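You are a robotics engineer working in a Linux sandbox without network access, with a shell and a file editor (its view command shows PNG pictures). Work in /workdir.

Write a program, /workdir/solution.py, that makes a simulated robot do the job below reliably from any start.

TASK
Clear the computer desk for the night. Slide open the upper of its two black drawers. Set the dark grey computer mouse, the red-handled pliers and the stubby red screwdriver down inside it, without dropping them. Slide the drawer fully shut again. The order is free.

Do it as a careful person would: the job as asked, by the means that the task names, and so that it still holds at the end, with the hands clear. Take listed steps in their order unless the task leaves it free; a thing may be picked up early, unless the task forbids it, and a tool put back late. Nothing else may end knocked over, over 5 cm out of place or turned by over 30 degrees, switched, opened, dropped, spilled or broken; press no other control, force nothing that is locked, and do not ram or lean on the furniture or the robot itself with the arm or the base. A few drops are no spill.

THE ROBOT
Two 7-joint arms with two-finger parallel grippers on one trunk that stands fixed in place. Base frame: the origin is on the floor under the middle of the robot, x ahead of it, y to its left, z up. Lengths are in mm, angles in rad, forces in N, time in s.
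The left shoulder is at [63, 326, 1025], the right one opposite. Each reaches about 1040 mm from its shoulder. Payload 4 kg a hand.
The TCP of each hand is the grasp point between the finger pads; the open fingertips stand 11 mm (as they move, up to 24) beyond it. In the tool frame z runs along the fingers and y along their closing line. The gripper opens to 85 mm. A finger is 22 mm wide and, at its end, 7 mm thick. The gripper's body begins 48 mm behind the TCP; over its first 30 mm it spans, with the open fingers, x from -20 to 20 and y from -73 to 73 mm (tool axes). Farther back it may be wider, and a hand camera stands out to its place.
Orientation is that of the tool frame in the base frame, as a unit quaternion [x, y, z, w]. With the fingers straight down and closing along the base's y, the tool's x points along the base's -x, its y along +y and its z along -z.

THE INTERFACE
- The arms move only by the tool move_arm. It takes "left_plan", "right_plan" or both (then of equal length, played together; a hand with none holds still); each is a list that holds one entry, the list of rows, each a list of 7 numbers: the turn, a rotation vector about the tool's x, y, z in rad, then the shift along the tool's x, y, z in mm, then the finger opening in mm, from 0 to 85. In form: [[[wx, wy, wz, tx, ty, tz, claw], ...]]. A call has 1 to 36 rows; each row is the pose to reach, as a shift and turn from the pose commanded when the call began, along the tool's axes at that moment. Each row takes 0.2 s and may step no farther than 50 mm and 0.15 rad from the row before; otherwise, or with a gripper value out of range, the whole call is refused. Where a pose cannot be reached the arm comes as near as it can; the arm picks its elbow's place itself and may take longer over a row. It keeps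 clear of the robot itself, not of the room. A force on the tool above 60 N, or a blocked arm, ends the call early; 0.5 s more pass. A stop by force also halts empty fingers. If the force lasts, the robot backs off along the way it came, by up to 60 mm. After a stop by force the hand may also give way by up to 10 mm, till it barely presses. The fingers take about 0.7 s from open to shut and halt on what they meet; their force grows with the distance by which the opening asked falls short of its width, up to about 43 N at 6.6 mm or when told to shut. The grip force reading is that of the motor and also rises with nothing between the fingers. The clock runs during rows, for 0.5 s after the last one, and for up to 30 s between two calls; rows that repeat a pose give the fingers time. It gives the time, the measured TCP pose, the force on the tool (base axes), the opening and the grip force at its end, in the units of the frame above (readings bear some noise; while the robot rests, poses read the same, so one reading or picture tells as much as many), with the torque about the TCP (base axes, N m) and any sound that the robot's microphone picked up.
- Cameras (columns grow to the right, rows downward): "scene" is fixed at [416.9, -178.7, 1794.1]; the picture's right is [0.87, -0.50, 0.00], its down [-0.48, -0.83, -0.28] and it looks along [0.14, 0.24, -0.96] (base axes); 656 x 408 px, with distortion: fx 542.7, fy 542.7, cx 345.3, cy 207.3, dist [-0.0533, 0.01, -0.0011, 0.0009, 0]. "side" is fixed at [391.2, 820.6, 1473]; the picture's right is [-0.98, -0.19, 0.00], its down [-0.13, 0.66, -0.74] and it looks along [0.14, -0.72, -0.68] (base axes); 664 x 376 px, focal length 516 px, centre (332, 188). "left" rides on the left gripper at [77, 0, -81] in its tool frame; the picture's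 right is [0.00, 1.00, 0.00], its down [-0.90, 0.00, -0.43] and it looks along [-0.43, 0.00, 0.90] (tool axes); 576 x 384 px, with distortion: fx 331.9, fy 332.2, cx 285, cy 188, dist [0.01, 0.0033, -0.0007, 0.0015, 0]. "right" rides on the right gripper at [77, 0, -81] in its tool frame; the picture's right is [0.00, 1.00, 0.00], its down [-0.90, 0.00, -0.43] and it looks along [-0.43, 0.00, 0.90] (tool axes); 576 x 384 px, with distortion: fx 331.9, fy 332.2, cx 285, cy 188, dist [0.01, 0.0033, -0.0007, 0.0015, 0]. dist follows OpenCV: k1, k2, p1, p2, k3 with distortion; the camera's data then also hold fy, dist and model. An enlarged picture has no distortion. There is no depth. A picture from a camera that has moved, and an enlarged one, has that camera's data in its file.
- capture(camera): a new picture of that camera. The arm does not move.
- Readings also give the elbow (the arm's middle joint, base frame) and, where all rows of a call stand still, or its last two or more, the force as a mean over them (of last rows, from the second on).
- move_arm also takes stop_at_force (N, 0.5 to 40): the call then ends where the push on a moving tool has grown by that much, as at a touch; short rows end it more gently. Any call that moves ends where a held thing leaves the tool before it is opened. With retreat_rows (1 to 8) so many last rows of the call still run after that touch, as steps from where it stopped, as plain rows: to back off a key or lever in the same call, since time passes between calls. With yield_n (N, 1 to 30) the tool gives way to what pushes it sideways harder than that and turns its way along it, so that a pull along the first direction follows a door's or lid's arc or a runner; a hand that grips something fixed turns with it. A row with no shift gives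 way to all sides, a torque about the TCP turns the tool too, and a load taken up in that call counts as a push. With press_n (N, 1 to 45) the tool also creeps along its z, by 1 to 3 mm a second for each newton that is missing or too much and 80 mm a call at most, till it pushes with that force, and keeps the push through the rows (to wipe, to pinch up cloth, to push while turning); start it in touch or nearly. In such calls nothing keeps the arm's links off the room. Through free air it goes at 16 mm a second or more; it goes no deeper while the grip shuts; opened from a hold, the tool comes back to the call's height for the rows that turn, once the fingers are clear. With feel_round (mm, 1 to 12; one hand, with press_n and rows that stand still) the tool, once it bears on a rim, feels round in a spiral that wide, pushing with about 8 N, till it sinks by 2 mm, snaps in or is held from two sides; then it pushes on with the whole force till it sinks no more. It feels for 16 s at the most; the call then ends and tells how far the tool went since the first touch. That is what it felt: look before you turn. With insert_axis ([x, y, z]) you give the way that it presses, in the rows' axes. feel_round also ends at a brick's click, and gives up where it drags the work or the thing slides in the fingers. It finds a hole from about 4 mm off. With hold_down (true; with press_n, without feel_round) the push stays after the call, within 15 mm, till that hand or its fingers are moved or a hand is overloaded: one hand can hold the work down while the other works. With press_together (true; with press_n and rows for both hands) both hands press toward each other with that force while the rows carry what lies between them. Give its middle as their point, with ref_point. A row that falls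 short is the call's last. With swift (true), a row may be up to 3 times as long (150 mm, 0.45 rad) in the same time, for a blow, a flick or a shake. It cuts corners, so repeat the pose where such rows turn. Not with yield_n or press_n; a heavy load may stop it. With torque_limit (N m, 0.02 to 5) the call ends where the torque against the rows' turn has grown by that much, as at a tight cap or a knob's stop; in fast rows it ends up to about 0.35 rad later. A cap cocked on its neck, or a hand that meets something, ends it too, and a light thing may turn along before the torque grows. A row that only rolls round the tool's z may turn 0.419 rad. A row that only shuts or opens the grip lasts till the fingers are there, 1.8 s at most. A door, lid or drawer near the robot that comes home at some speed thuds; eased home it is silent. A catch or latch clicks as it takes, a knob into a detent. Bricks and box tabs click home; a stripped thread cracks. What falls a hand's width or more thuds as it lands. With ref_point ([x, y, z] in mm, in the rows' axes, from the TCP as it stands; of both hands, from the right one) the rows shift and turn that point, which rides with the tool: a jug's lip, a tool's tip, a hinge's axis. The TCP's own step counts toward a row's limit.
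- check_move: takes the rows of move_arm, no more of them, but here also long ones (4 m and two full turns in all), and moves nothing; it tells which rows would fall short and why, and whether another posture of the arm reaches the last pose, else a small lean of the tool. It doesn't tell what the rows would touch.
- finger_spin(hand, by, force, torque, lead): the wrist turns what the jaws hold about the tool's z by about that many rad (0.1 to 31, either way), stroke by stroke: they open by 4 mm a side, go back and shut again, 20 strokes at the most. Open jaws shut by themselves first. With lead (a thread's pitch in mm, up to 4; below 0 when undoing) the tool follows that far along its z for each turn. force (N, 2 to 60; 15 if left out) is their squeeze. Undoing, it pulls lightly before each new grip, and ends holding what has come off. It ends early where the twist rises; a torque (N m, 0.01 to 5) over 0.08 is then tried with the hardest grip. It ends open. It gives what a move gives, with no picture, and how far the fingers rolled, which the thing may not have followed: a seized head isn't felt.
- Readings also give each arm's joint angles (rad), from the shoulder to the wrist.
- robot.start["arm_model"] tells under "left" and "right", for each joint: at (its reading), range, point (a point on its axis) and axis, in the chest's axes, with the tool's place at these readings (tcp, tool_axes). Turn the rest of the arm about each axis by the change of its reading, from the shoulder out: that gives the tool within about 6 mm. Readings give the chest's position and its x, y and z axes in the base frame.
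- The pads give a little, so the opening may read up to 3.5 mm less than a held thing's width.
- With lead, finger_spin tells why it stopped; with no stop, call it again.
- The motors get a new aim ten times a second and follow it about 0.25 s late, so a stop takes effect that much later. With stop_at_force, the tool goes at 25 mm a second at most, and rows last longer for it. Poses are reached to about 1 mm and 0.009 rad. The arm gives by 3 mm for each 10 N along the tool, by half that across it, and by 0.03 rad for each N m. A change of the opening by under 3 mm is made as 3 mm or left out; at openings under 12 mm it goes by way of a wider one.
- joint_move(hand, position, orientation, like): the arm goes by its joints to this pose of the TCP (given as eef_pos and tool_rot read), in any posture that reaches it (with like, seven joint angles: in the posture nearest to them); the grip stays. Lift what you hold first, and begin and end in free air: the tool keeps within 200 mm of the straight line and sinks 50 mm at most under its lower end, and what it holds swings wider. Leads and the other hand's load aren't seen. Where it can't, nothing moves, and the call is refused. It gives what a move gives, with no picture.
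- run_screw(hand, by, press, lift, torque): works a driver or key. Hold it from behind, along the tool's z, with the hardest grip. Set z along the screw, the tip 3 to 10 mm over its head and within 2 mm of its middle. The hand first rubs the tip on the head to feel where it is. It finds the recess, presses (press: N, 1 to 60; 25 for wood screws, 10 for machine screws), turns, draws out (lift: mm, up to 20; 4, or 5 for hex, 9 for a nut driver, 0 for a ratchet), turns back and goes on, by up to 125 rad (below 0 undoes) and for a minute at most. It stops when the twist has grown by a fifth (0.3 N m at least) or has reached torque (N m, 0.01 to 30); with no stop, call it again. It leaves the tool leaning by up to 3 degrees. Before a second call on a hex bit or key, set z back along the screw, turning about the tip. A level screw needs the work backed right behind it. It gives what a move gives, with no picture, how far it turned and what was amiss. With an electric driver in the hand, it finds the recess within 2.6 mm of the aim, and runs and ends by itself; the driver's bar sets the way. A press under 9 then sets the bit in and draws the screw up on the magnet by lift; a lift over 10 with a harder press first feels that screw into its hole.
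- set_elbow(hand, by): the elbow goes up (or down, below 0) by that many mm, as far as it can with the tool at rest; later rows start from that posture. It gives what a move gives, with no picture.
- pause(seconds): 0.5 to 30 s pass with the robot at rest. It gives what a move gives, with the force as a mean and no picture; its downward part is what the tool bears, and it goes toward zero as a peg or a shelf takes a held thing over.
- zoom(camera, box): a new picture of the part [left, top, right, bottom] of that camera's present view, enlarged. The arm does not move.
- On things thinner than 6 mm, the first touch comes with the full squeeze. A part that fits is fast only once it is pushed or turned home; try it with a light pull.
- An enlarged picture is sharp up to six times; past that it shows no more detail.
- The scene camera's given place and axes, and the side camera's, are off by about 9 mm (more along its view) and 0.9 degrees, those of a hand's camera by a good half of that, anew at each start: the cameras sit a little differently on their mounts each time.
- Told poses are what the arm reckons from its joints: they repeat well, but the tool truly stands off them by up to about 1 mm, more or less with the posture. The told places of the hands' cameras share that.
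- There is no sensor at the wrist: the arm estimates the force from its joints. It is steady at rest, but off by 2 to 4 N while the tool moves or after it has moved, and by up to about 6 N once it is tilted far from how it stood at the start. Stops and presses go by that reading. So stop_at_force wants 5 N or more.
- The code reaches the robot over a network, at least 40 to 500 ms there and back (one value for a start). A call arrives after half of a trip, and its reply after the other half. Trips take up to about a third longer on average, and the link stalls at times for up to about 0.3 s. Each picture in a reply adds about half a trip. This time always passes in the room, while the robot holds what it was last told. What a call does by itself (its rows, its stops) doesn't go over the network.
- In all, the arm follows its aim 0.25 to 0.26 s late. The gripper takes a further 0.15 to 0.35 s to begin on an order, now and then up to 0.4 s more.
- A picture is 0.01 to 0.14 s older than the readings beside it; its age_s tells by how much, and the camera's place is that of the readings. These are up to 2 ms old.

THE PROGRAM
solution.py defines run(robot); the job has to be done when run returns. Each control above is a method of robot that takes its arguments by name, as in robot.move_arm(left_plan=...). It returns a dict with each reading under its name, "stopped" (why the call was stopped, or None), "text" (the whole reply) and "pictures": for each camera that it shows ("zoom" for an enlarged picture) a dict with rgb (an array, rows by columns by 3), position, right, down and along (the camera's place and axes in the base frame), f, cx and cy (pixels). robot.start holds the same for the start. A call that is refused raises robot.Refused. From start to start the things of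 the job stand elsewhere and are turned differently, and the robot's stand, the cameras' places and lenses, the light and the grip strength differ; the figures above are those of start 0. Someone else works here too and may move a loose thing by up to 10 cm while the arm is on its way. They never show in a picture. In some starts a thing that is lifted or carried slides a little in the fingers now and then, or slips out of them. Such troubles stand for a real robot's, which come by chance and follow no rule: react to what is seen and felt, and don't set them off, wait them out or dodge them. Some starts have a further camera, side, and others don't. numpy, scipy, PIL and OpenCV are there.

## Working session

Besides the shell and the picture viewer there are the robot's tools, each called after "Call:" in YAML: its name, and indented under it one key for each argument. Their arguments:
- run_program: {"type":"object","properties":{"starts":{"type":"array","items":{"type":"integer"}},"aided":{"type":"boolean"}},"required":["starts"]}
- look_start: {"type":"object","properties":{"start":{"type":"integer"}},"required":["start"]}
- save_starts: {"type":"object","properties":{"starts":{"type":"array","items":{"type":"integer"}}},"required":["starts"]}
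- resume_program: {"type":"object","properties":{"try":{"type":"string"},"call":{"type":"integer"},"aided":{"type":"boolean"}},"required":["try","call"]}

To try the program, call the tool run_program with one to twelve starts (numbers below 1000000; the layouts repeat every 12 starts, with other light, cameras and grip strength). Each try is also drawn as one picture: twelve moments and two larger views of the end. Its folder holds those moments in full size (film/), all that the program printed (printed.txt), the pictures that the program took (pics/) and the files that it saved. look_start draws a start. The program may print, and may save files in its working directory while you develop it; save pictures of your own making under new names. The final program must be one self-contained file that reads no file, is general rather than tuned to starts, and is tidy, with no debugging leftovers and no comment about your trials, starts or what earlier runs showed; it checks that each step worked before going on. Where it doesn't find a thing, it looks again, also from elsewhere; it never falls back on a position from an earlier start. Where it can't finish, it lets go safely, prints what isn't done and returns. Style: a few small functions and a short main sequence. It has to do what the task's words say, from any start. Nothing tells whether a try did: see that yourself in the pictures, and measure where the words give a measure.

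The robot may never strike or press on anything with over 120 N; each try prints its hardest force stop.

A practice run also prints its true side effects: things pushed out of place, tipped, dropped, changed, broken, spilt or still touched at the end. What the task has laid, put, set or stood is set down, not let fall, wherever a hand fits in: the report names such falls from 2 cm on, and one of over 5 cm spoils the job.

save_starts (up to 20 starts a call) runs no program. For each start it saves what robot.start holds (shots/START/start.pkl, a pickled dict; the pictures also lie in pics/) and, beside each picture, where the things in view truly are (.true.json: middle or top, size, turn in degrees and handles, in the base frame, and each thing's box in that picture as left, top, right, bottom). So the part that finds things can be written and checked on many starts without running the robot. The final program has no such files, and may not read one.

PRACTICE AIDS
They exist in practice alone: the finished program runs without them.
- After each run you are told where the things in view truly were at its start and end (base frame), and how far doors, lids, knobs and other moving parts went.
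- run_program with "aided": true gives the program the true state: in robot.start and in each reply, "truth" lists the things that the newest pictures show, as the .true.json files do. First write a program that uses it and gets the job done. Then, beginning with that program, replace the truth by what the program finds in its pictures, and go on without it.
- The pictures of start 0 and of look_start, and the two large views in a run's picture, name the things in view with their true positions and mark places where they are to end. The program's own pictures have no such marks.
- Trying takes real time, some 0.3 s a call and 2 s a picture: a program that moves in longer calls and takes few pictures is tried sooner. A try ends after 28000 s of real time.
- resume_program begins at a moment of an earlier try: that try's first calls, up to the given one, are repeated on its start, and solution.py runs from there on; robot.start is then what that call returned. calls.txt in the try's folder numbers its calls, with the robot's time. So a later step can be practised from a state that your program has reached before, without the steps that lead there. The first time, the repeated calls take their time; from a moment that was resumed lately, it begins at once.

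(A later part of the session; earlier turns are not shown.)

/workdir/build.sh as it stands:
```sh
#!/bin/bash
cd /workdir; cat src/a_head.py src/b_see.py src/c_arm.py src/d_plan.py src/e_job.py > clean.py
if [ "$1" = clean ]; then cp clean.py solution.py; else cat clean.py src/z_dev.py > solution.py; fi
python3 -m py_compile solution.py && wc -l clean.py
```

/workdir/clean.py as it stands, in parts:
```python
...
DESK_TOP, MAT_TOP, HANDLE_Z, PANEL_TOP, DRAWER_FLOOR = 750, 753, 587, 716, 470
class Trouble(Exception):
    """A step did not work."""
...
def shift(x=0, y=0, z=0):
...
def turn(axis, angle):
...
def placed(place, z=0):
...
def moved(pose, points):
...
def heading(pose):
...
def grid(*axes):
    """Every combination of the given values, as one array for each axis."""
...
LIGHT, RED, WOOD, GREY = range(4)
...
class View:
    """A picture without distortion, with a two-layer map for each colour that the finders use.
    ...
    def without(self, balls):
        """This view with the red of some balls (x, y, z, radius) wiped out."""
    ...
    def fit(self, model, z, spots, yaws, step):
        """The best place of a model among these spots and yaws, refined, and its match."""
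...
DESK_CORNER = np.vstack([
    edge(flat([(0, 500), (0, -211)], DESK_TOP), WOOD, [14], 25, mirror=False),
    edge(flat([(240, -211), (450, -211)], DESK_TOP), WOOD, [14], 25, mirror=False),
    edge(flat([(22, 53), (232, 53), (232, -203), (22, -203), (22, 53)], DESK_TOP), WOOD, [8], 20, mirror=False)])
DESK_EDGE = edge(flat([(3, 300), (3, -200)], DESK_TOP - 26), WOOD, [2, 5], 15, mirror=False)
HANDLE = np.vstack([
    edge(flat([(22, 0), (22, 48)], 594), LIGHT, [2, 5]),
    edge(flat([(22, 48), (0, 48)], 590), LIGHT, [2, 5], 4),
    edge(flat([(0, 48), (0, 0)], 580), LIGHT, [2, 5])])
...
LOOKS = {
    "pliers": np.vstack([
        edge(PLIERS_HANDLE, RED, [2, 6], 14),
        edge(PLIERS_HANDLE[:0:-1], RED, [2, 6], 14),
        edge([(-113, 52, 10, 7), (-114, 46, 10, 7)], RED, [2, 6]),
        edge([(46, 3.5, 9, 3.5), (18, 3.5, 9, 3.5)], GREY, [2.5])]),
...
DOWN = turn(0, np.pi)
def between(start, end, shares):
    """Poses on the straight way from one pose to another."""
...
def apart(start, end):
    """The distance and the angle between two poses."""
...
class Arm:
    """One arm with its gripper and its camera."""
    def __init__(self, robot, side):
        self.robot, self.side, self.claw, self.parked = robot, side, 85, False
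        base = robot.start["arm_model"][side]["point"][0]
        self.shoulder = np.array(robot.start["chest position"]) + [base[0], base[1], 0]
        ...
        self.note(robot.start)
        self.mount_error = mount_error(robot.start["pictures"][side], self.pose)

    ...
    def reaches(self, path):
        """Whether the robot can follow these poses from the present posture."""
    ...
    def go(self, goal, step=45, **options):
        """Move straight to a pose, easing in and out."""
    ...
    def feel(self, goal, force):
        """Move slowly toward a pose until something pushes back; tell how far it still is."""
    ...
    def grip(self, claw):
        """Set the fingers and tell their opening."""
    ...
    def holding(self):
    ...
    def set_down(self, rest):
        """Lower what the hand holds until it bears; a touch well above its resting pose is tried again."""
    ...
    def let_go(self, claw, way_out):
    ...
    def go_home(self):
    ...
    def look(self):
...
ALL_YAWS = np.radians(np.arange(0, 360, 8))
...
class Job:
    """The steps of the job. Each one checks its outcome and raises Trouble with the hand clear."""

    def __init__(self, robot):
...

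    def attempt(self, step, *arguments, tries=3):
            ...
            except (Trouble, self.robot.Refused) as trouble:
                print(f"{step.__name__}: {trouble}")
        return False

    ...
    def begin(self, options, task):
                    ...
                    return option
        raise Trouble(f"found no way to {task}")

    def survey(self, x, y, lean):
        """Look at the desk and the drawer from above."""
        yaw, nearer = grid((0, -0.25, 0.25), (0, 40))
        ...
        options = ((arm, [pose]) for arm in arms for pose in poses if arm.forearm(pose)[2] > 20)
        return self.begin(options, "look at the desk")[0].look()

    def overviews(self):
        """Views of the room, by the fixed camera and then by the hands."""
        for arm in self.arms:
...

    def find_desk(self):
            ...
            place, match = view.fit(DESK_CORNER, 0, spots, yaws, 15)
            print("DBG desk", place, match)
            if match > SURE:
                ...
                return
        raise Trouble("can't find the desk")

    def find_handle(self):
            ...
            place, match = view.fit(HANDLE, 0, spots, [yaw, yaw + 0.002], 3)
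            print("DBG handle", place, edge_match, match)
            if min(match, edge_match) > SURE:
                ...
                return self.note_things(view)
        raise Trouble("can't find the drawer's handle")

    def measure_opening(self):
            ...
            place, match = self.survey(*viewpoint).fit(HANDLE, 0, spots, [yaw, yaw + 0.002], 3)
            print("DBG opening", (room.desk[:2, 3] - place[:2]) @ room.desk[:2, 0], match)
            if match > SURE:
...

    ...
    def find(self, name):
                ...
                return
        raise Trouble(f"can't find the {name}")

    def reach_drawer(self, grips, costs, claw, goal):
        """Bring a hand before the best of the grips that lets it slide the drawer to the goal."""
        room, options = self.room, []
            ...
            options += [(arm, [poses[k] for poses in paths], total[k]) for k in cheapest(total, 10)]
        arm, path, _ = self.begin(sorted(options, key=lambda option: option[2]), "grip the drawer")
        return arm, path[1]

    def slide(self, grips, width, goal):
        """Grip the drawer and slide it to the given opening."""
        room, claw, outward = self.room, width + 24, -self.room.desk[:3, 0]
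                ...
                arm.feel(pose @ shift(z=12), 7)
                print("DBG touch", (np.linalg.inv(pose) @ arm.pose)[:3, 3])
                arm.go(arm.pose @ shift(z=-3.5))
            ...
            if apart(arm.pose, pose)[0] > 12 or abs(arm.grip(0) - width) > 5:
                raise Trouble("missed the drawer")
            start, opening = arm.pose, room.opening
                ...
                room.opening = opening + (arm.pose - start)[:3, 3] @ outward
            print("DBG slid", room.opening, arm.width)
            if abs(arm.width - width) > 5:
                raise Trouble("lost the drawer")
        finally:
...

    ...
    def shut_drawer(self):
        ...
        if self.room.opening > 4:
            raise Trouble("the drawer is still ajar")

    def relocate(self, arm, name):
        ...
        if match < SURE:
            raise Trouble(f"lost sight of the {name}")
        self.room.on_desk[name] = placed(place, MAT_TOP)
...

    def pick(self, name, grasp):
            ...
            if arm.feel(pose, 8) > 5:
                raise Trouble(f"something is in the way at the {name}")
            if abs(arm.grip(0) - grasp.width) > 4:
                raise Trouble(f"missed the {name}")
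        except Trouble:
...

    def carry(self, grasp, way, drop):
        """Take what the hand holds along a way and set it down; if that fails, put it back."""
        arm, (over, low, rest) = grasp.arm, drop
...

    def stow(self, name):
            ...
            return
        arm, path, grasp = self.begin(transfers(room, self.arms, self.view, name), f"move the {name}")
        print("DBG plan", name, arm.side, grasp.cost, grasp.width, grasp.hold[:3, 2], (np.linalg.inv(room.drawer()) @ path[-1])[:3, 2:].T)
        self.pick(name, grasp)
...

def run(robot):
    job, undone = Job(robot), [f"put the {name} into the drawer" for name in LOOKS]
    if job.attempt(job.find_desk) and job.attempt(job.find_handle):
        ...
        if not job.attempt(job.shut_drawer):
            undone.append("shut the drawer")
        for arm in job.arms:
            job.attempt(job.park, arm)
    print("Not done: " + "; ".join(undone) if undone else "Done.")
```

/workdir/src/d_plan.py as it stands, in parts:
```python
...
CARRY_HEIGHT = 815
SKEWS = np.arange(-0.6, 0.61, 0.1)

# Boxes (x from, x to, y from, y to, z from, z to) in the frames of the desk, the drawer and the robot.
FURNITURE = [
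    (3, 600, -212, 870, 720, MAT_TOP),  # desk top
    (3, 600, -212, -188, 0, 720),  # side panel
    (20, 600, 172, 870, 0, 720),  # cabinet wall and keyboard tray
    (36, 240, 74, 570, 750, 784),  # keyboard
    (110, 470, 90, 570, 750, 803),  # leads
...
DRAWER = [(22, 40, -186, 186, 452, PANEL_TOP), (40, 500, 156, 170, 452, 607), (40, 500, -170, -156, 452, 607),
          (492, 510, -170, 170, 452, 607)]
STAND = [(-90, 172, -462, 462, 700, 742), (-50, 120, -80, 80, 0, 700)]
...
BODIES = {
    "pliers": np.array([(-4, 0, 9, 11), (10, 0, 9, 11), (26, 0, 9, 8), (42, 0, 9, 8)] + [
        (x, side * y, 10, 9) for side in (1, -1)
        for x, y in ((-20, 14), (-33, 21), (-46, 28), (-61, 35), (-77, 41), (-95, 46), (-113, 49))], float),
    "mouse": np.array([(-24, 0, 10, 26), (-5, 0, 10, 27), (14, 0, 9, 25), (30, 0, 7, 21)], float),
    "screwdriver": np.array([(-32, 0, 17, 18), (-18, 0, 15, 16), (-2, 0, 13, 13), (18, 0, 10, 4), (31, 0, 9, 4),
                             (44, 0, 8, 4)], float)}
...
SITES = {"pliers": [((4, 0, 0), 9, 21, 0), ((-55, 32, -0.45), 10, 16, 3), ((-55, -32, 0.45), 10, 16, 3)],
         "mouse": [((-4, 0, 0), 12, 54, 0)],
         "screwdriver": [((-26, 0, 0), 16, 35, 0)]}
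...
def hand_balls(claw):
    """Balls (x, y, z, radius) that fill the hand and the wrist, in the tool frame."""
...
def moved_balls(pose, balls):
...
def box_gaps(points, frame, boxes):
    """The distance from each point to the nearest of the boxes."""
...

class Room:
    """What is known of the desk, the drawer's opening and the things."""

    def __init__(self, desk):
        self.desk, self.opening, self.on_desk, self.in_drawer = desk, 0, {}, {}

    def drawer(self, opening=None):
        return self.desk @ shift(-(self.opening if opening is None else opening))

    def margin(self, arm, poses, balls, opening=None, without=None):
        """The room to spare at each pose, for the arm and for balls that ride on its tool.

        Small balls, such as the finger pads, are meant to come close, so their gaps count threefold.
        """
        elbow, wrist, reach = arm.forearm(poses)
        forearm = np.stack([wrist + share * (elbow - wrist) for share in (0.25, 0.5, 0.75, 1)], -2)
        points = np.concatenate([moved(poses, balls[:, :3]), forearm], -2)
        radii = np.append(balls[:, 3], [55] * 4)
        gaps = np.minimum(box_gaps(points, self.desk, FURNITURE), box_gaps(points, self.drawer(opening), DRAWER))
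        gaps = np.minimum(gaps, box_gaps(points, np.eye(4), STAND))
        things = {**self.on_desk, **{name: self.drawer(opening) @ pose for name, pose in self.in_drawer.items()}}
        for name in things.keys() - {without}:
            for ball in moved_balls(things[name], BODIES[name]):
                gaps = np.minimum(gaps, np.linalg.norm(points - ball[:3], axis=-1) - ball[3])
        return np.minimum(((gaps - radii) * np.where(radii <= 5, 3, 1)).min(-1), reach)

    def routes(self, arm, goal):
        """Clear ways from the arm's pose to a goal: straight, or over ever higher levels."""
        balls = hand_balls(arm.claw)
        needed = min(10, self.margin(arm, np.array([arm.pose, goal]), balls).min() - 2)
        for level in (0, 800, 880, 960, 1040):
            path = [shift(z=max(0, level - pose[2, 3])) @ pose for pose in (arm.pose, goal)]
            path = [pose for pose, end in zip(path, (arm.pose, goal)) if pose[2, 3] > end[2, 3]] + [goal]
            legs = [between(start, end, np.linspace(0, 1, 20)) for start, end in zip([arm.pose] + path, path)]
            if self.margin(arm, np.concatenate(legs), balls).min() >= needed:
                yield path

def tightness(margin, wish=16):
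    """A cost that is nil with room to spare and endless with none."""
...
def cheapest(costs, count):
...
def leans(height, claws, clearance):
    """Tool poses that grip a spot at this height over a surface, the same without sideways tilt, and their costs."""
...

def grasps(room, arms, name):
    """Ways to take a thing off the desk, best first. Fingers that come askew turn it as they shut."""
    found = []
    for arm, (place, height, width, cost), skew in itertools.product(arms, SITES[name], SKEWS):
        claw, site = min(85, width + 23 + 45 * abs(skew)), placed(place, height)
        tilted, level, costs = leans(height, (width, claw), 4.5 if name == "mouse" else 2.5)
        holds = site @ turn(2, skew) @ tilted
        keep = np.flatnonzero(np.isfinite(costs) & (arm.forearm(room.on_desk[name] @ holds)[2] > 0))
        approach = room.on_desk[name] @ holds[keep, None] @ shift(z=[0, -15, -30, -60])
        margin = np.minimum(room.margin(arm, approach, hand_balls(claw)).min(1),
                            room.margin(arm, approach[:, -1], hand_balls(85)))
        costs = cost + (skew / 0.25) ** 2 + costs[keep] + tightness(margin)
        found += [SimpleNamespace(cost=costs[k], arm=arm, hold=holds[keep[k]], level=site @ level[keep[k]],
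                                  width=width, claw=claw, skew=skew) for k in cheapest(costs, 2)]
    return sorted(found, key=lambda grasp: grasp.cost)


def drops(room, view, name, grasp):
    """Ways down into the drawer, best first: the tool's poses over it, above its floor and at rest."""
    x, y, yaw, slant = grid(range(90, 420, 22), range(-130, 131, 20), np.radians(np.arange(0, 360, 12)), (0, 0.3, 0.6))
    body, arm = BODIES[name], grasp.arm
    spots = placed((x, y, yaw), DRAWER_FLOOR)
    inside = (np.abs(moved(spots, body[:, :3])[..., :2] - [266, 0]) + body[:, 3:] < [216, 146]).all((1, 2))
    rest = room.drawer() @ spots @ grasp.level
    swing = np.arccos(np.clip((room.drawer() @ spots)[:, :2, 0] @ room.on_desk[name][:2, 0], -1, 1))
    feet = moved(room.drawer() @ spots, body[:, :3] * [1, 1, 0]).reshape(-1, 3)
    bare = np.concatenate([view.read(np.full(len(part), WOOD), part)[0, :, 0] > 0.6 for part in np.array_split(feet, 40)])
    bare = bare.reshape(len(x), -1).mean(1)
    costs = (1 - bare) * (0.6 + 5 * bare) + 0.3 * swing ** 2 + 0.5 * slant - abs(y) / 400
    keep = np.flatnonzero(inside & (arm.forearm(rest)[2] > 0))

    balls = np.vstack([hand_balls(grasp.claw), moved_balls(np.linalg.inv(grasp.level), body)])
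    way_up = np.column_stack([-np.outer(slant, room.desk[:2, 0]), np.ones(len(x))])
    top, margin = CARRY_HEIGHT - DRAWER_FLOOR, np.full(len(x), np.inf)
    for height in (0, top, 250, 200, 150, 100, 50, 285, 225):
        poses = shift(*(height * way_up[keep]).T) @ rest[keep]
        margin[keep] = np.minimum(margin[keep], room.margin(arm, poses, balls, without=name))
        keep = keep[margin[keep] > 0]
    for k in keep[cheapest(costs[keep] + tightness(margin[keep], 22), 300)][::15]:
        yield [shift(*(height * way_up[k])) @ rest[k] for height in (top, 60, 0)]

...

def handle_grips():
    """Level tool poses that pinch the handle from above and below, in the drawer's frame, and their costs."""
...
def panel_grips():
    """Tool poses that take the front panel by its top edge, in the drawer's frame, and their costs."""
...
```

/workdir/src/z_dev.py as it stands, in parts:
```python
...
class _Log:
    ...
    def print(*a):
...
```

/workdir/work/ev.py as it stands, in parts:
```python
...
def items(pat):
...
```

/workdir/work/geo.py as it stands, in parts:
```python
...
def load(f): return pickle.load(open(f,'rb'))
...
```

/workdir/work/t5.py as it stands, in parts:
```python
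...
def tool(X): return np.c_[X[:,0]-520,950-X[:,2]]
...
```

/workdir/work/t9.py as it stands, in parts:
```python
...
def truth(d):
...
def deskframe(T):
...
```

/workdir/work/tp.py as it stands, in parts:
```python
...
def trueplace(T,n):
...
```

View /workdir/start0/pics/000_scene.png

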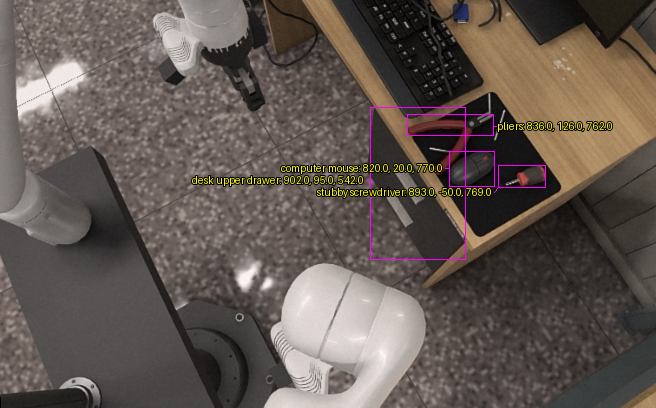

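```bash
cd /workdir && cp -r src src_v2 && python3 - <<'EOF'
s=open('src/d_plan.py').read()
a=s.index('class Room:'); b=s.index('    def routes(')
s=s[:a]+'''class Room:
    """What is known of the desk, the drawer's opening and the things' poses."""

    def __init__(self, desk):
        self.desk, self.opening, self.things = desk, 0, {}

    def drawer(self, opening=None):
        return self.desk @ shift(-(self.opening if opening is None else opening))

    def on_desk(self, name):
        return name in self.things and self.things[name][2, 3] > DESK_TOP

    def bodies(self, names):
        return [ball for name in self.things.keys() & names for ball in moved_balls(self.things[name], BODIES[name])]

    def thing_gaps(self, points, without):
        """The distance from each point to the nearest thing."""
        gaps = np.full(points.shape[:-1], np.inf)
        for ball in self.bodies(BODIES.keys() - {without}):
            gaps = np.minimum(gaps, np.linalg.norm(points - ball[:3], axis=-1) - ball[3])
        return gaps

    def margin(self, arm, poses, balls, opening=None, without=None):
        """The room to spare at each pose, for the arm and for balls that ride on its tool.

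        Small balls, such as the finger pads, are meant to come close, so their gaps count threefold.
        """
        elbow, wrist, reach = arm.forearm(poses)
        forearm = np.stack([wrist + share * (elbow - wrist) for share in (0.25, 0.5, 0.75, 1)], -2)
        points = np.concatenate([moved(poses, balls[:, :3]), forearm], -2)
        radii = np.append(balls[:, 3], [55] * 4)
        gaps = np.min([box_gaps(points, self.desk, FURNITURE), box_gaps(points, self.drawer(opening), DRAWER),
                       box_gaps(points, np.eye(4), STAND), self.thing_gaps(points, without)], axis=0)
        return np.minimum(((gaps - radii) * np.where(radii <= 5, 3, 1)).min(-1), reach)

'''+s[b:]
a=s.index('def grasps('); b=s.index('def handle_grips(')
s=s[:a]+'''def grasps(room, arms, name):
    """Ways to take a thing off the desk, best first. Fingers that come askew turn it as they shut."""
    found = []
    for arm, (place, height, width, cost), skew in itertools.product(arms, SITES[name], SKEWS):
        claw, site = min(85, width + 23 + 45 * abs(skew)), placed(place, height)
        tilted, level, costs = leans(height, (width, claw), 4.5 if name == "mouse" else 2.5)
        holds, looseness = site @ turn(2, skew) @ tilted, cost + (skew / 0.25) ** 2
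        keep = np.flatnonzero(np.isfinite(costs) & (arm.forearm(room.things[name] @ holds)[2] > 0))
        approach = room.things[name] @ holds[keep, None] @ shift(z=[0, -15, -30, -60])
        margin = np.minimum(room.margin(arm, approach, hand_balls(claw)).min(1),
                            room.margin(arm, approach[:, -1], hand_balls(85)))
        costs = looseness + costs[keep] + tightness(margin)
        found += [SimpleNamespace(name=name, cost=costs[k], arm=arm, hold=holds[keep[k]], level=site @ level[keep[k]],
                                  width=width, claw=claw, skew=skew, firm=looseness < 0.7) for k in cheapest(costs, 2)]
    return sorted(found, key=lambda grasp: grasp.cost)


def loaded_balls(grasp):
    return np.vstack([hand_balls(grasp.claw), moved_balls(np.linalg.inv(grasp.level), BODIES[grasp.name])])


def spots_within(name, z, low, high):
    """Poses of a thing that lies wholly within a rectangle."""
    body, places = BODIES[name], grid(range(low[0], high[0], 20), range(low[1], high[1], 20), ALL_YAWS)
    centres = moved(placed(places, z), body[:, :3])[..., :2]
    return placed(places, z)[((centres - body[:, 3:] > low) & (centres + body[:, 3:] < high)).all((1, 2))]


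def swings(spots, pose):
    return np.arccos(np.clip(spots[:, :2, 0] @ pose[:2, 0], -1, 1))


def into_drawer(room, view, grasp, pose):
    """Ways (there, back out) to a bare spot of the drawer's floor, best first; they stay over the desk or the drawer."""
    name, arm, top = grasp.name, grasp.arm, CARRY_HEIGHT - DRAWER_FLOOR
    spots = spots_within(name, DRAWER_FLOOR, (50, -146), (460, 146))
    sideways, spots = np.abs(spots[:, 1, 3]), room.drawer() @ spots
    feet = np.array_split(moved(spots, BODIES[name][:, :3] * [1, 1, 0]).reshape(-1, 3), 40)
    bare = np.concatenate([view.read(np.full(len(part), WOOD), part)[0, :, 0] > 0.6 for part in feet])
    bare = bare.reshape(len(spots), -1).mean(1)
    costs = (1 - bare) * (0.6 + 5 * bare) + 0.3 * swings(spots, room.things[name]) ** 2 - sideways / 400

    reached = np.flatnonzero(arm.forearm(spots @ grasp.level)[2] > 0)
    spot, slant = np.repeat(reached, 3), np.tile([0, 0.3, 0.6], len(reached))
    rest, way_up = spots[spot] @ grasp.level, [0, 0, 1] - np.outer(slant, room.desk[:3, 0])
    margin = np.full(len(rest), np.inf)
    for height in (0, top, 250, 200, 150, 100, 50, 285, 225):
        clear = margin > 0
        poses = shift(*(height * way_up[clear]).T) @ rest[clear]
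        margin[clear] = np.minimum(margin[clear], room.margin(arm, poses, loaded_balls(grasp), without=name))
    for k in cheapest(costs[spot] + 0.5 * slant + tightness(margin, 22), 150)[::30]:
        over, low = (shift(*(height * way_up[k])) @ rest[k] for height in (top, 60))
        lifted = shift(z=CARRY_HEIGHT - MAT_TOP) @ pose
        midway = between(lifted, over, [0.3])[0]
        midway[:2, 3] = moved(room.desk, [(50, 0, 0)])[0, :2]
        yield [lifted, midway, over, low, rest[k]], [low, over]


def across_desk(room, grasp, pose):
    """Low ways (there, back out) to a free spot near the desk's edge where a thing points along the arm, best first."""
    name, arm, body = grasp.name, grasp.arm, BODIES[grasp.name]
    spots = room.desk @ spots_within(name, MAT_TOP, (35, -185), (260, 55))
    reach, rest = spots[:, :2, 3] - arm.shoulder[:2], spots @ grasp.level
    distance = np.linalg.norm(reach, axis=1)
    askew = 1 - ((spots[:, :2, 0] * reach).sum(1) / distance) ** 2
    free = (room.thing_gaps(moved(spots, body[:, :3]), name) - body[:, 3]).min(1)
    costs = 3 * askew + distance / 150 + 0.3 * swings(spots, room.things[name]) ** 2 + tightness(free, 50)
    for k in cheapest(costs + tightness(room.margin(arm, rest, hand_balls(grasp.claw), without=name), 8), 30)[::10]:
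        for lift in shift(z=[25, 45, CARRY_HEIGHT - MAT_TOP]):
            way = between(lift @ pose, lift @ rest[k], np.linspace(0, 1, 12))
            if room.margin(arm, way, loaded_balls(grasp), without=name).min() > 0:
                yield [way[0], way[-1], rest[k]], [shift(z=70) @ rest[k]]
                break


def transfers(room, arms, view, name, may_shift):
    """Whole moves of a thing, best first. A loose grasp only brings it nearer, where that is allowed."""
    for grasp in grasps(room, arms, name):
        pose = room.things[name] @ grasp.hold
        for way, way_out in itertools.chain(into_drawer(room, view, grasp, pose) if grasp.firm or not may_shift else [],
                                            across_desk(room, grasp, pose) if may_shift else []):
            yield grasp.arm, [pose @ shift(z=-130), pose] + way + way_out, grasp, way, way_out


'''+s[b:]
s=s.replace("SKEWS = np.arange(-0.6, 0.61, 0.1)\n","SKEWS = np.arange(-0.6, 0.61, 0.1)\nALL_YAWS = np.radians(np.arange(0, 360, 8))\n")
open('src/d_plan.py','w').write(s)
EOF
cat > src/e_job.py <<'EOF'


# ---------------------------------------------------------------- the job

ORDER = ("pliers", "mouse", "screwdriver")
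SHUT, AJAR, WIDE_OPEN = 4, 140, 350
SURE, VERY_SURE = 0.55, 0.7

# Where a hand looks from: x, y and z in the desk's frame, and its lean from straight down.
VIEWPOINTS = [(-190, -40, 1090, 0.87), (-200, 30, 1040, 0.5), (-60, -90, 1040, 0.7), (-60, 150, 1040, 0.7)]


def spots_in(frame, xs, ys):
    return moved(frame, grid(xs, ys, [0]).T)[:, :2]


class Job:
    """The steps of the job. Each one checks its outcome and raises Trouble with the hand clear."""

    def __init__(self, robot):
        self.robot, self.arms = robot, [Arm(robot, "left"), Arm(robot, "right")]
        self.room, self.drawer_view, self.stowed = None, None, set()

    def attempt(self, step, *arguments):
        for _ in range(3):
            try:
                step(*arguments)
                return True
            except (Trouble, self.robot.Refused) as trouble:
                print(f"{step.__name__}: {trouble}")
        return False

    def park(self):
        for arm in self.arms:
            if not arm.parked:
                route = next((path for path in self.room.routes(arm, arm.home) if arm.reaches(path)), None)
                for pose in route or [shift(z=max(0, 930 - arm.pose[2, 3])) @ arm.pose]:
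                    arm.go(pose)
                arm.go_home()

    def begin(self, options, task):
        """Take the first option (arm, path, ...) that the robot can follow from home and go to its path's start."""
        self.park()
        for option in itertools.islice(options, 60):
            arm, path = option[:2]
            for route in itertools.islice(self.room.routes(arm, path[0]), 2):
                if arm.reaches(route + path[1:]):
                    for pose in route:
                        arm.go(pose)
                    return option
        raise Trouble(f"found no way to {task}")

    def survey(self, x, y, z, lean):
        """Look at the desk and the drawer from above."""
        yaw, nearer = grid((0, -0.25, 0.25), (0, 40))
        poses = self.room.desk @ shift(x + nearer, y, z) @ turn(2, yaw) @ turn(1, -lean) @ DOWN
        arms = sorted(self.arms, key=lambda arm: -arm.forearm(poses[0])[2])
        options = ((arm, [pose]) for arm in arms for pose in poses if arm.forearm(pose)[2] > 20)
        return self.begin(options, "look at the desk")[0].look()

    def overviews(self):
        """Views of the room, by the fixed camera and then by the hands."""
        for arm in self.arms:
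            arm.go_home()
        yield View(self.robot.start["pictures"]["scene"])
        yield View(self.robot.capture(camera="scene")["pictures"]["scene"])
        for arm in self.arms:
            for yaw in (0, -0.6 * np.sign(arm.shoulder[1])):
                arm.go(shift(*arm.shoulder) @ turn(2, yaw) @ shift(*-arm.shoulder) @ arm.home @ turn(1, 0.6))
                yield arm.look()
            arm.go_home()

    def find_desk(self):
        spots, yaws = grid(range(0, 1100, 15), range(-1000, 1000, 15)).T, np.radians(np.arange(-92, 93, 4))
        for view in self.overviews():
            place, match = view.fit(DESK_CORNER, 0, spots, yaws, 15)
            print("DBG desk", place, match)
            if match > SURE:
                self.room = Room(placed(place))
                return
        raise Trouble("can't find the desk")

    def see_handle(self):
        """Set the desk's frame and the drawer's opening exactly, by the desk's front edge and the upper handle."""
        room, near = self.room, range(-48, 49, 3)
        yaws = heading(room.desk) + np.radians(np.arange(-4, 4.1, 0.5))
        for viewpoint in VIEWPOINTS[:2]:
            view = self.survey(*viewpoint)
            front, front_match = view.fit(DESK_EDGE, 0, spots_in(room.desk, near, [0]), yaws, 3)
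            spots = spots_in(placed(front), range(-200, 10, 3), near)
            place, match = view.fit(HANDLE, 0, spots, front[2] + np.array([0, 0.002]), 3)
            print("DBG handle", front, front_match, place, match)
            if min(match, front_match) > SURE:
                room.opening = 1 + (front - place)[:2] @ placed(front)[:2, 0]
                room.desk = placed(place) @ shift(room.opening)
                print("DBG opening", room.opening)
                return
        raise Trouble("can't find the drawer's handle")

    def spot(self, view, name, spots, z, sure):
        """Note a thing's pose if the view shows it at one of the spots; more distinctive things can't pass for it."""
        view = view.without(self.room.bodies(itertools.takewhile(name.__ne__, LOOKS)))
        place, match = view.fit(LOOKS[name], z, spots, ALL_YAWS, 6)
        print("DBG spot", name, z, place, round(match, 2))
        if match > sure:
            self.room.things[name] = placed(place, z)
        return match > sure

    def note_things(self, view):
        """Note where the things lie on the desk; what is known yields only to a clear sight."""
        spots = spots_in(self.room.desk, range(0, 420, 6), range(-230, 400, 6))
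        for name in LOOKS:
            if name not in self.stowed:
                self.spot(view, name, spots, MAT_TOP, VERY_SURE if name in self.room.things else SURE)

    def find(self, name, *views):
        """Look for a thing on the desk and in the drawer, in these views and then from one viewpoint after another."""
        floor = spots_in(self.room.drawer(), range(50, 450, 6), range(-150, 151, 6))
        for view in itertools.chain(views, (self.survey(*viewpoint) for viewpoint in VIEWPOINTS)):
            self.note_things(view)
            if self.room.on_desk(name):
                return
            if self.spot(view, name, floor, DRAWER_FLOOR + 5, SURE):
                return self.stowed.add(name)
        raise Trouble(f"can't find the {name}")

    def reach_drawer(self, grips, costs, claw, goal):
        """Bring a hand before the best of the grips that lets it slide the drawer to the goal."""
        room, options = self.room, []
        bulk = hand_balls(claw)[hand_balls(claw)[:, 3] > 5]
        stages = [(room.opening, -55), (room.opening, 0), (goal, 0), (goal, -55)]
        for arm in self.arms:
            paths = [room.drawer(opening) @ grips @ shift(z=back) for opening, back in stages]
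            margin = np.min([room.margin(arm, poses, bulk, stage[0]) for poses, stage in zip(paths, stages)], axis=0)
            total = costs + tightness(margin, 30)
            options += [(arm, [poses[k] for poses in paths], total[k]) for k in cheapest(total, 10)]
        arm, path, _ = self.begin(sorted(options, key=lambda option: option[2]), "grip the drawer")
        return arm, path[1]

    def slide(self, grips, width, goal):
        """Grip the drawer and slide it to the given opening."""
        room, claw, outward = self.room, width + 24, -self.room.desk[:3, 0]
        arm, pose = self.reach_drawer(*grips, claw, goal)
        shut = shift(*outward * -room.opening) @ pose
        try:
            arm.grip(claw)
            if abs(pose[2, 2]) < 0.5:
                arm.feel(pose @ shift(z=12), 7)
                print("DBG touch", (np.linalg.inv(pose) @ arm.pose)[:3, 3])
                arm.go(arm.pose @ shift(z=-3.5))
            else:
                arm.feel(pose, 8)
            if apart(arm.pose, pose)[0] > 12 or abs(arm.grip(0) - width) > 5:
                raise Trouble("missed the drawer")
            try:
                arm.go(shift(*outward * (max(goal, 15) - (arm.pose - shut)[:3, 3] @ outward)) @ arm.pose, 22, yield_n=10)
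                if goal == 0:
                    arm.feel(shift(*outward * -40) @ arm.pose, 25 if room.opening > 20 else 40)
            finally:
                room.opening = (arm.pose - shut)[:3, 3] @ outward
            print("DBG slid", room.opening, arm.width)
            if abs(arm.width - width) > 5:
                raise Trouble("lost the drawer")
        finally:
            arm.let_go(claw, [arm.pose @ shift(z=-55)])

    def open_drawer(self):
        room, corners = self.room, [(22, y, 710) for y in range(-186, 187, 31)]
        if room.opening < 190:
            self.see_handle()
        if room.opening < AJAR - 30:
            self.slide(handle_grips(), 15, AJAR)
        widest = max(opening for opening in range(AJAR, WIDE_OPEN + 1, 5)
                     if box_gaps(moved(room.drawer(opening), corners), np.eye(4), STAND).min() > 15)
        self.slide(panel_grips(), 18, widest)
        self.drawer_view = self.survey(*VIEWPOINTS[0])
        self.note_things(self.drawer_view)

    def shut_drawer(self):
        room = self.room
        self.park()
        room.things = {name: pose for name, pose in room.things.items() if room.on_desk(name)}
        if room.opening > AJAR + 30:
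            self.slide(panel_grips(), 18, AJAR)
        try:
            self.slide(handle_grips(), 15, 0)
        finally:
            self.see_handle()
        if room.opening > SHUT:
            raise Trouble("the drawer is still ajar")

    def aim(self, grasp):
        """Look at a thing from close by and tell the pose that grasps it. It has to lie as it did, and clear."""
        room, name, arm = self.room, grasp.name, grasp.arm
        before = room.things.pop(name)
        self.note_things(arm.look())
        if name not in room.things:
            raise Trouble(f"lost sight of the {name}")
        distance, angle = apart(before, room.things[name])
        pose = room.things[name] @ grasp.hold
        if distance > 15 or angle > 0.2 or room.margin(arm, pose @ shift(z=[0, -30, -60]), hand_balls(grasp.claw)).min() < -4:
            raise Trouble(f"things have moved at the {name}")
        return pose

    def pick(self, grasp):
        arm, name = grasp.arm, grasp.name
        arm.go(self.aim(grasp) @ shift(z=-60))
        arm.grip(85)
        pose = self.aim(grasp)
        del self.room.things[name]
        try:
            arm.grip(grasp.claw)
            arm.go(pose @ shift(z=-55))
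            if arm.feel(pose, 8) > 5:
                raise Trouble(f"something is in the way at the {name}")
            if not -4 < arm.grip(0) - grasp.width < 4 + 25 * abs(grasp.skew):
                raise Trouble(f"missed the {name}")
        except Trouble:
            arm.let_go(grasp.claw, [pose @ shift(z=-60)])
            raise

    def carry(self, grasp, way, way_out):
        """Take what the hand holds along a way and set it down; if that fails, put it back."""
        arm, trail = grasp.arm, [grasp.arm.pose]
        try:
            for pose in way[:-1]:
                arm.go(pose, 35)
                trail.insert(0, pose)
                arm.look()  # DBG
            arm.set_down(way[-1])
        except Trouble:
            if arm.holding():
                for pose in trail[:-1]:
                    arm.go(pose, 35)
                arm.set_down(trail[-1])
            arm.let_go(grasp.claw, way_out[-1:] if arm.pose[2, 3] < DESK_TOP else [shift(z=70) @ arm.pose])
            raise
        arm.let_go(grasp.claw, way_out)

    def stow(self, name):
        """Move a thing into the drawer, if need be by way of a handier spot on the desk."""
        room = self.room
        if name not in self.stowed and not room.on_desk(name):
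            self.find(name)
        for may_shift in (True, False):
            if name in self.stowed:
                return
            options = transfers(room, self.arms, self.drawer_view, name, may_shift)
            arm, _, grasp, way, way_out = self.begin(options, f"move the {name}")
            print("DBG plan", name, arm.side, grasp.cost, grasp.width, grasp.skew, grasp.hold[:3, 2], (np.linalg.inv(room.drawer()) @ way[-1])[:3, 2:].T)
            self.pick(grasp)
            self.carry(grasp, way, way_out)
            if way[-1][2, 3] < DESK_TOP:
                room.things[name] = way[-1] @ np.linalg.inv(grasp.level)
            self.find(name, arm.look())
        if name not in self.stowed:
            raise Trouble(f"the {name} is still on the desk")


def run(robot):
    job, shut = Job(robot), True
    if job.attempt(job.find_desk):
        if job.attempt(job.open_drawer):
            for name in 2 * ORDER:
                job.attempt(job.stow, name)
        shut = job.room.opening <= SHUT or job.attempt(job.shut_drawer)
        job.attempt(job.park)
    undone = [f"put the {name} into the drawer" for name in ORDER if name not in job.stowed] + ["shut the drawer"] * (not shut)
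    print("Not done: " + "; ".join(undone) if undone else "Done.")
EOF
./build.sh
cat > work/plan_test.py <<'EOF'
import sys,glob,time; sys.path.insert(0,'work')
from tp import truth,deskframe,load,trueplace
exec(open('clean.py').read())
np.set_printoptions(precision=2,suppress=True,linewidth=200)
class R: pass
class V:
    def read(s,c,p): return np.ones((1,len(p),2))
mount_error=lambda *a:np.zeros(3)
def play(i,room,arms):
    for n in ORDER:
      for may in (True,False):
        t=time.time(); o=next(transfers(room,arms,V(),n,may),None)
        if o is None: print(i,n,'NO WAY'); del room.things[n]; break
        arm,path,g,way,out=o; P=np.linalg.inv(room.desk)@way[-1]
        room.things[n]=way[-1]@np.linalg.inv(g.level); Q=np.linalg.inv(room.desk)@room.things[n]
        print(f'{i} {n[:5]} {g.arm.side[0]} c={g.cost:.2f} w={g.width} skew={np.degrees(g.skew):.0f} tilt={np.degrees(np.arccos(-g.hold[2,2])):.0f} roll={np.degrees(np.arcsin(g.hold[2,1])):.0f} {time.time()-t:.1f}s',
          'SHIFT lift %d'%(way[0][2,3]-path[1][2,3]) if len(way)==3 else 'drawer slant %.1f'%(np.linalg.norm((way[2]-way[-1])[:2,3])/345), Q[:3,3].round(), round(np.degrees(heading(Q))))
        if not room.on_desk(n): break
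if __name__=='__main__':
  for i in map(int,sys.argv[1:]):
    d=f'shots/{i}'; r=R(); r.start=load(d+'/start.pkl'); T=truth(d); o,yaw=deskframe(T)
    arms=[Arm(r,'left'),Arm(r,'right')]; room=Room(placed([*o,yaw]))
    room.things={n:placed(trueplace(T,n),753) for n in LOOKS}; room.opening=305 if i%12==7 else 350
    play(i,room,arms)
EOF
(python3 work/plan_test.py 0 1 2 3 4 5 > /tmp/a.txt 2>&1 & python3 work/plan_test.py 6 7 8 9 10 11 > /tmp/b.txt 2>&1; wait; cat /tmp/a.txt /tmp/b.txt)
```

```text
802 clean.py
0 plier l c=1.26 w=21 skew=-0 tilt=27 roll=0 3.3s drawer slant 0.0 [-100.  -66.  470.] -8
0 mouse l c=1.02 w=54 skew=-0 tilt=24 roll=0 2.2s drawer slant 0.0 [-80.  54. 470.] 0
0 screw r c=1.01 w=35 skew=6 tilt=42 roll=0 1.0s drawer slant 0.3 [-20. -66. 470.] 160
1 plier l c=1.76 w=21 skew=-0 tilt=42 roll=0 1.9s drawer slant 0.0 [-60.  94. 470.] 40
1 mouse r c=1.27 w=54 skew=-0 tilt=33 roll=0 0.9s drawer slant 0.0 [-80. -86. 470.] -32
1 screw r c=0.72 w=35 skew=-0 tilt=39 roll=0 0.9s drawer slant 0.3 [-40. -26. 470.] -160
2 plier l c=1.76 w=21 skew=-0 tilt=42 roll=0 1.9s drawer slant 0.0 [-60.  94. 470.] 40
2 mouse r c=1.27 w=54 skew=-0 tilt=33 roll=0 0.9s drawer slant 0.0 [-80. -86. 470.] -32
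2 screw r c=0.35 w=35 skew=-0 tilt=27 roll=0 1.3s drawer slant 0.0 [-180.  -86.  470.] 128
3 plier l c=2.09 w=21 skew=-0 tilt=48 roll=0 1.6s drawer slant 0.0 [-60. -86. 470.] -48
3 mouse r c=1.10 w=54 skew=-0 tilt=27 roll=0 1.1s drawer slant 0.0 [-140.   74.  470.] 40
3 screw r c=8.52 w=35 skew=-34 tilt=63 roll=3 0.2s SHIFT lift 25 [  95. -145.  753.] 16
3 screw r c=0.21 w=35 skew=-0 tilt=21 roll=0 1.3s drawer slant 0.3 [-20.  74. 470.] 24
4 plier l c=1.64 w=21 skew=-0 tilt=39 roll=0 2.0s drawer slant 0.0 [-60.  94. 470.] 32
4 mouse l c=1.27 w=54 skew=-0 tilt=33 roll=0 1.3s drawer slant 0.0 [-80. -86. 470.] -32
4 screw r c=0.52 w=35 skew=-0 tilt=33 roll=0 0.9s drawer slant 0.3 [  0.  34. 470.] 32
5 plier l c=1.43 w=21 skew=-0 tilt=33 roll=0 3.0s drawer slant 0.0 [-80. -86. 470.] -24
5 mouse r c=0.96 w=54 skew=-0 tilt=21 roll=0 1.6s drawer slant 0.0 [-80.  54. 470.] 0
5 screw r c=0.04 w=35 skew=-0 tilt=9 roll=0 1.8s drawer slant 0.0 [-180.   74.  470.] 16
6 plier l c=1.43 w=21 skew=-0 tilt=33 roll=0 2.8s drawer slant 0.0 [-80. -86. 470.] -24
6 mouse r c=0.96 w=54 skew=-0 tilt=21 roll=0 1.6s drawer slant 0.0 [-80.  54. 470.] 0
6 screw r c=0.21 w=35 skew=-0 tilt=21 roll=0 1.5s drawer slant 0.0 [-200.   74.  470.] -136
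7 plier l c=1.02 w=21 skew=-0 tilt=15 roll=0 1.9s drawer slant 0.3 [-75. -66. 470.] 176
7 mouse l c=0.75 w=54 skew=-0 tilt=0 roll=0 2.5s drawer slant 0.0 [-135.   54.  470.] 0
7 screw l c=0.00 w=35 skew=-0 tilt=0 roll=0 2.4s drawer slant 0.0 [-55.  -6. 470.] -8
8 plier l c=1.76 w=21 skew=-0 tilt=42 roll=0 1.9s drawer slant 0.0 [-60.  94. 470.] 40
8 mouse r c=1.27 w=54 skew=-0 tilt=33 roll=0 0.9s drawer slant 0.0 [-80. -86. 470.] -32
8 screw l c=1.68 w=35 skew=-0 tilt=57 roll=0 0.8s drawer slant 0.6 [ 60. -66. 470.] -32
9 plier l c=1.64 w=21 skew=-0 tilt=39 roll=0 2.1s drawer slant 0.0 [-60.  94. 470.] 32
9 mouse l c=1.27 w=54 skew=-0 tilt=33 roll=0 1.4s drawer slant 0.0 [-80. -86. 470.] -32
9 screw r c=7.69 w=35 skew=-34 tilt=57 roll=3 0.2s SHIFT lift 25 [  95. -165.  753.] -160
9 screw r c=0.52 w=35 skew=-0 tilt=33 roll=0 0.9s drawer slant 0.3 [-40. -26. 470.] -160
10 plier l c=1.43 w=21 skew=-0 tilt=33 roll=0 2.9s drawer slant 0.0 [-80. -86. 470.] -24
10 mouse r c=0.96 w=54 skew=-0 tilt=21 roll=0 1.6s drawer slant 0.0 [-100.   54.  470.] 0
10 screw l c=3.27 w=35 skew=17 tilt=57 roll=-3 0.3s SHIFT lift 25 [ 95. -25. 753.] -24
10 screw l c=0.15 w=35 skew=-0 tilt=18 roll=0 2.1s drawer slant 0.3 [-40. -26. 470.] -40
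11 plier l c=1.76 w=21 skew=-0 tilt=42 roll=0 1.9s drawer slant 0.0 [-60.  94. 470.] 40
11 mouse r c=1.27 w=54 skew=-0 tilt=33 roll=0 0.8s drawer slant 0.0 [-80. -86. 470.] -32
11 screw l c=1.24 w=35 skew=-0 tilt=51 roll=0 1.0s drawer slant 0.0 [-200.  -86.  470.] 96
```

```bash
cd /workdir && python3 - <<'EOF'
s=open('src/e_job.py').read()
s=s.replace("        arm.grip(85)\n        pose = self.aim(grasp)","        pose = self.aim(grasp)")
open('src/e_job.py','w').write(s)
s=open('src/d_plan.py').read()
s=s.replace("(35, -185), (260, 55)","(35, -165), (260, 55)")
open('src/d_plan.py','w').write(s)
EOF
./build.sh; grep -n "def \|^class " clean.py | wc -l; tail -15 clean.py
```

```text
801 clean.py
80
            self.find(name, arm.look())
        if name not in self.stowed:
            raise Trouble(f"the {name} is still on the desk")


def run(robot):
    job, shut = Job(robot), True
    if job.attempt(job.find_desk):
        if job.attempt(job.open_drawer):
            for name in 2 * ORDER:
                job.attempt(job.stow, name)
        shut = job.room.opening <= SHUT or job.attempt(job.shut_drawer)
        job.attempt(job.park)
    undone = [f"put the {name} into the drawer" for name in ORDER if name not in job.stowed] + ["shut the drawer"] * (not shut)
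    print("Not done: " + "; ".join(undone) if undone else "Done.")
```

Call:
run_program:
  starts: [3,9,10,7]
  aided: true

```text
start 3: the program ran to its end; ended at 436 s after 172 calls; force stops 0; side effects: none; picture: runs/010_start3/film.png
truly, at the start (base frame, mm): desk upper drawer middle [952.0, -5.0, 542.0], slid to 0.0 (shut 0.0, open 362.0); computer mouse middle [870.0, -80.0, 770.0], turned 0.0 degrees; pliers middle [886.0, 26.0, 762.0], turned 0.0 degrees; stubby screwdriver middle [982.0, -172.0, 769.0], turned 78.0 degrees
truly, at the end (base frame, mm): desk upper drawer middle [952.0, -5.0, 542.0], slid to 0.1 (shut 0.0, open 362.0); computer mouse middle [1131.0, -58.0, 494.0], turned -17.0 degrees; pliers middle [1122.0, 98.0, 483.0], turned 9.0 degrees; stubby screwdriver middle [968.0, 54.0, 499.0], turned 80.0 degrees
truly, parts that move: desk upper drawer slides from 0 (shut) to 362 (open) mm: 0 at the start, 0 to 340.2 on the way, 0.1 at the end; pliers' moving handle turns from 0 (shut) to 25 (open) degrees: -0 at the start, -0 to -0 on the way, 0 at the end; desk lower drawer slides from 0 (shut) to 362 (open) mm: 0 at the start, 0 to 0 on the way, 0 at the end; keyboard enter key slides from 0 (shut) to 3 (open) mm: -0 at the start, -0 to -0 on the way, -0 at the end
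#172 Done.
#172 cpu 18

start 9: the program ran to its end; ended at 378 s after 172 calls; force stops 0; side effects: none; picture: runs/010_start9/film.png
truly, at the start (base frame, mm): desk upper drawer middle [952.0, 95.0, 542.0], slid to 0.0 (shut 0.0, open 362.0); computer mouse middle [870.0, 20.0, 770.0], turned 0.0 degrees; pliers middle [886.0, 126.0, 762.0], turned 0.0 degrees; stubby screwdriver middle [929.0, -68.0, 769.0], turned -92.0 degrees
truly, at the end (base frame, mm): desk upper drawer middle [952.0, 95.0, 542.0], slid to 0.0 (shut 0.0, open 362.0); computer mouse middle [1110.0, 17.0, 496.0], turned -31.0 degrees; pliers middle [1102.0, 196.0, 482.0], turned 16.0 degrees; stubby screwdriver middle [940.0, 185.0, 500.0], turned -82.0 degrees
truly, parts that move: desk upper drawer slides from 0 (shut) to 362 (open) mm: 0 at the start, 0 to 346.4 on the way, 0 at the end; pliers' moving handle turns from 0 (shut) to 25 (open) degrees: -0 at the start, -0 to -0 on the way, 0 at the end; keyboard enter key slides from 0 (shut) to 3 (open) mm: -0 at the start, -0 to -0 on the way, -0 at the end; desk lower drawer slides from 0 (shut) to 362 (open) mm: 0 at the start, 0 to 0 on the way, 0 at the end
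#172 Done.
#172 cpu 19

start 10: the program ran to its end; ended at 359 s after 170 calls; force stops 0; side effects: none; picture: runs/010_start10/film.png
truly, at the start (base frame, mm): desk upper drawer middle [902.0, 45.0, 542.0], slid to 0.0 (shut 0.0, open 362.0); computer mouse middle [820.0, -30.0, 770.0], turned 0.0 degrees; pliers middle [836.0, 76.0, 762.0], turned 0.0 degrees; stubby screwdriver middle [862.0, -121.0, 769.0], turned -83.0 degrees; loose cable tie middle [799.0, 29.0, 754.0]; pliers' moving handle middle [817.0, 21.0, 764.0], turned to -0.0 degrees (shut 0.0, open 25.0); keyboard enter key middle [874.0, 311.0, 774.0], slid to -0.0 (shut 0.0, open 3.0)
truly, at the end (base frame, mm): desk upper drawer middle [902.0, 45.0, 542.0], slid to 0.0 (shut 0.0, open 362.0); computer mouse middle [991.0, 155.0, 494.0], turned 64.0 degrees; pliers middle [978.0, 25.0, 492.0], turned -24.0 degrees; stubby screwdriver middle [1045.0, 60.0, 487.0], turned -42.0 degrees
truly, parts that move: desk upper drawer slides from 0 (shut) to 362 (open) mm: 0 at the start, 0 to 339.9 on the way, 0 at the end; pliers' moving handle turns from 0 (shut) to 25 (open) degrees: -0 at the start, -0 to 0.2 on the way, 0.2 at the end; keyboard enter key slides from 0 (shut) to 3 (open) mm: -0 at the start, -0 to -0 on the way, -0 at the end; desk lower drawer slides from 0 (shut) to 362 (open) mm: 0 at the start, 0 to 0 on the way, 0 at the end; monitor power button slides from 0 (shut) to 3 (open) mm: -0 at the start, -0 to -0 on the way, -0 at the end
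#170 Done.
#170 cpu 21

start 7: the program ran to its end; ended at 315 s after 150 calls; force stops 0; side effects: none; picture: runs/010_start7/film.png
truly, at the start (base frame, mm): desk upper drawer middle [641.0, 634.0, 542.0], slid to 0.0 (shut 0.0, open 362.0); computer mouse middle [637.0, 523.0, 770.0], turned 45.0 degrees; pliers middle [847.0, 602.0, 759.0], turned -153.0 degrees; stubby screwdriver middle [700.0, 474.0, 769.0], turned 45.0 degrees; keyboard enter key middle [433.0, 803.0, 774.0], slid to -0.0 (shut 0.0, open 3.0); loose cable tie middle [580.0, 550.0, 754.0]; computer keyboard middle [389.0, 832.0, 765.0], turned -47.0 degrees; loose data lead middle [512.0, 843.0, 778.0]; loose cable tie middle [645.0, 680.0, 754.0]; mouse mat middle [664.0, 551.0, 751.0], turned 45.0 degrees; loose cable tie middle [675.0, 636.0, 754.0]; video plug middle [542.0, 876.0, 758.0], turned 15.0 degrees
truly, at the end (base frame, mm): desk upper drawer middle [641.0, 634.0, 542.0], slid to 0.0 (shut 0.0, open 362.0); computer mouse middle [640.0, 543.0, 487.0], turned 0.0 degrees; pliers middle [644.0, 635.0, 492.0], turned 150.0 degrees; stubby screwdriver middle [581.0, 658.0, 499.0], turned 103.0 degrees; mouse mat middle [664.0, 551.0, 751.0], turned 45.0 degrees; loose cable tie middle [675.0, 636.0, 754.0]; keyboard enter key middle [433.0, 803.0, 774.0], slid to -0.0 (shut 0.0, open 3.0); loose data lead middle [512.0, 843.0, 778.0]; computer keyboard middle [389.0, 832.0, 765.0], turned -47.0 degrees; video plug middle [542.0, 876.0, 758.0], turned 15.0 degrees
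truly, parts that move: desk upper drawer slides from 0 (shut) to 362 (open) mm: 0 at the start, 0 to 299.6 on the way, 0 at the end; keyboard enter key slides from 0 (shut) to 3 (open) mm: -0 at the start, -0 to -0 on the way, -0 at the end; pliers' moving handle turns from 0 (shut) to 25 (open) degrees: -0 at the start, -0 to 0.1 on the way, 0.1 at the end; desk lower drawer slides from 0 (shut) to 362 (open) mm: 0 at the start, 0 to 0 on the way, 0 at the end
#150 Done.
#150 cpu 19
```

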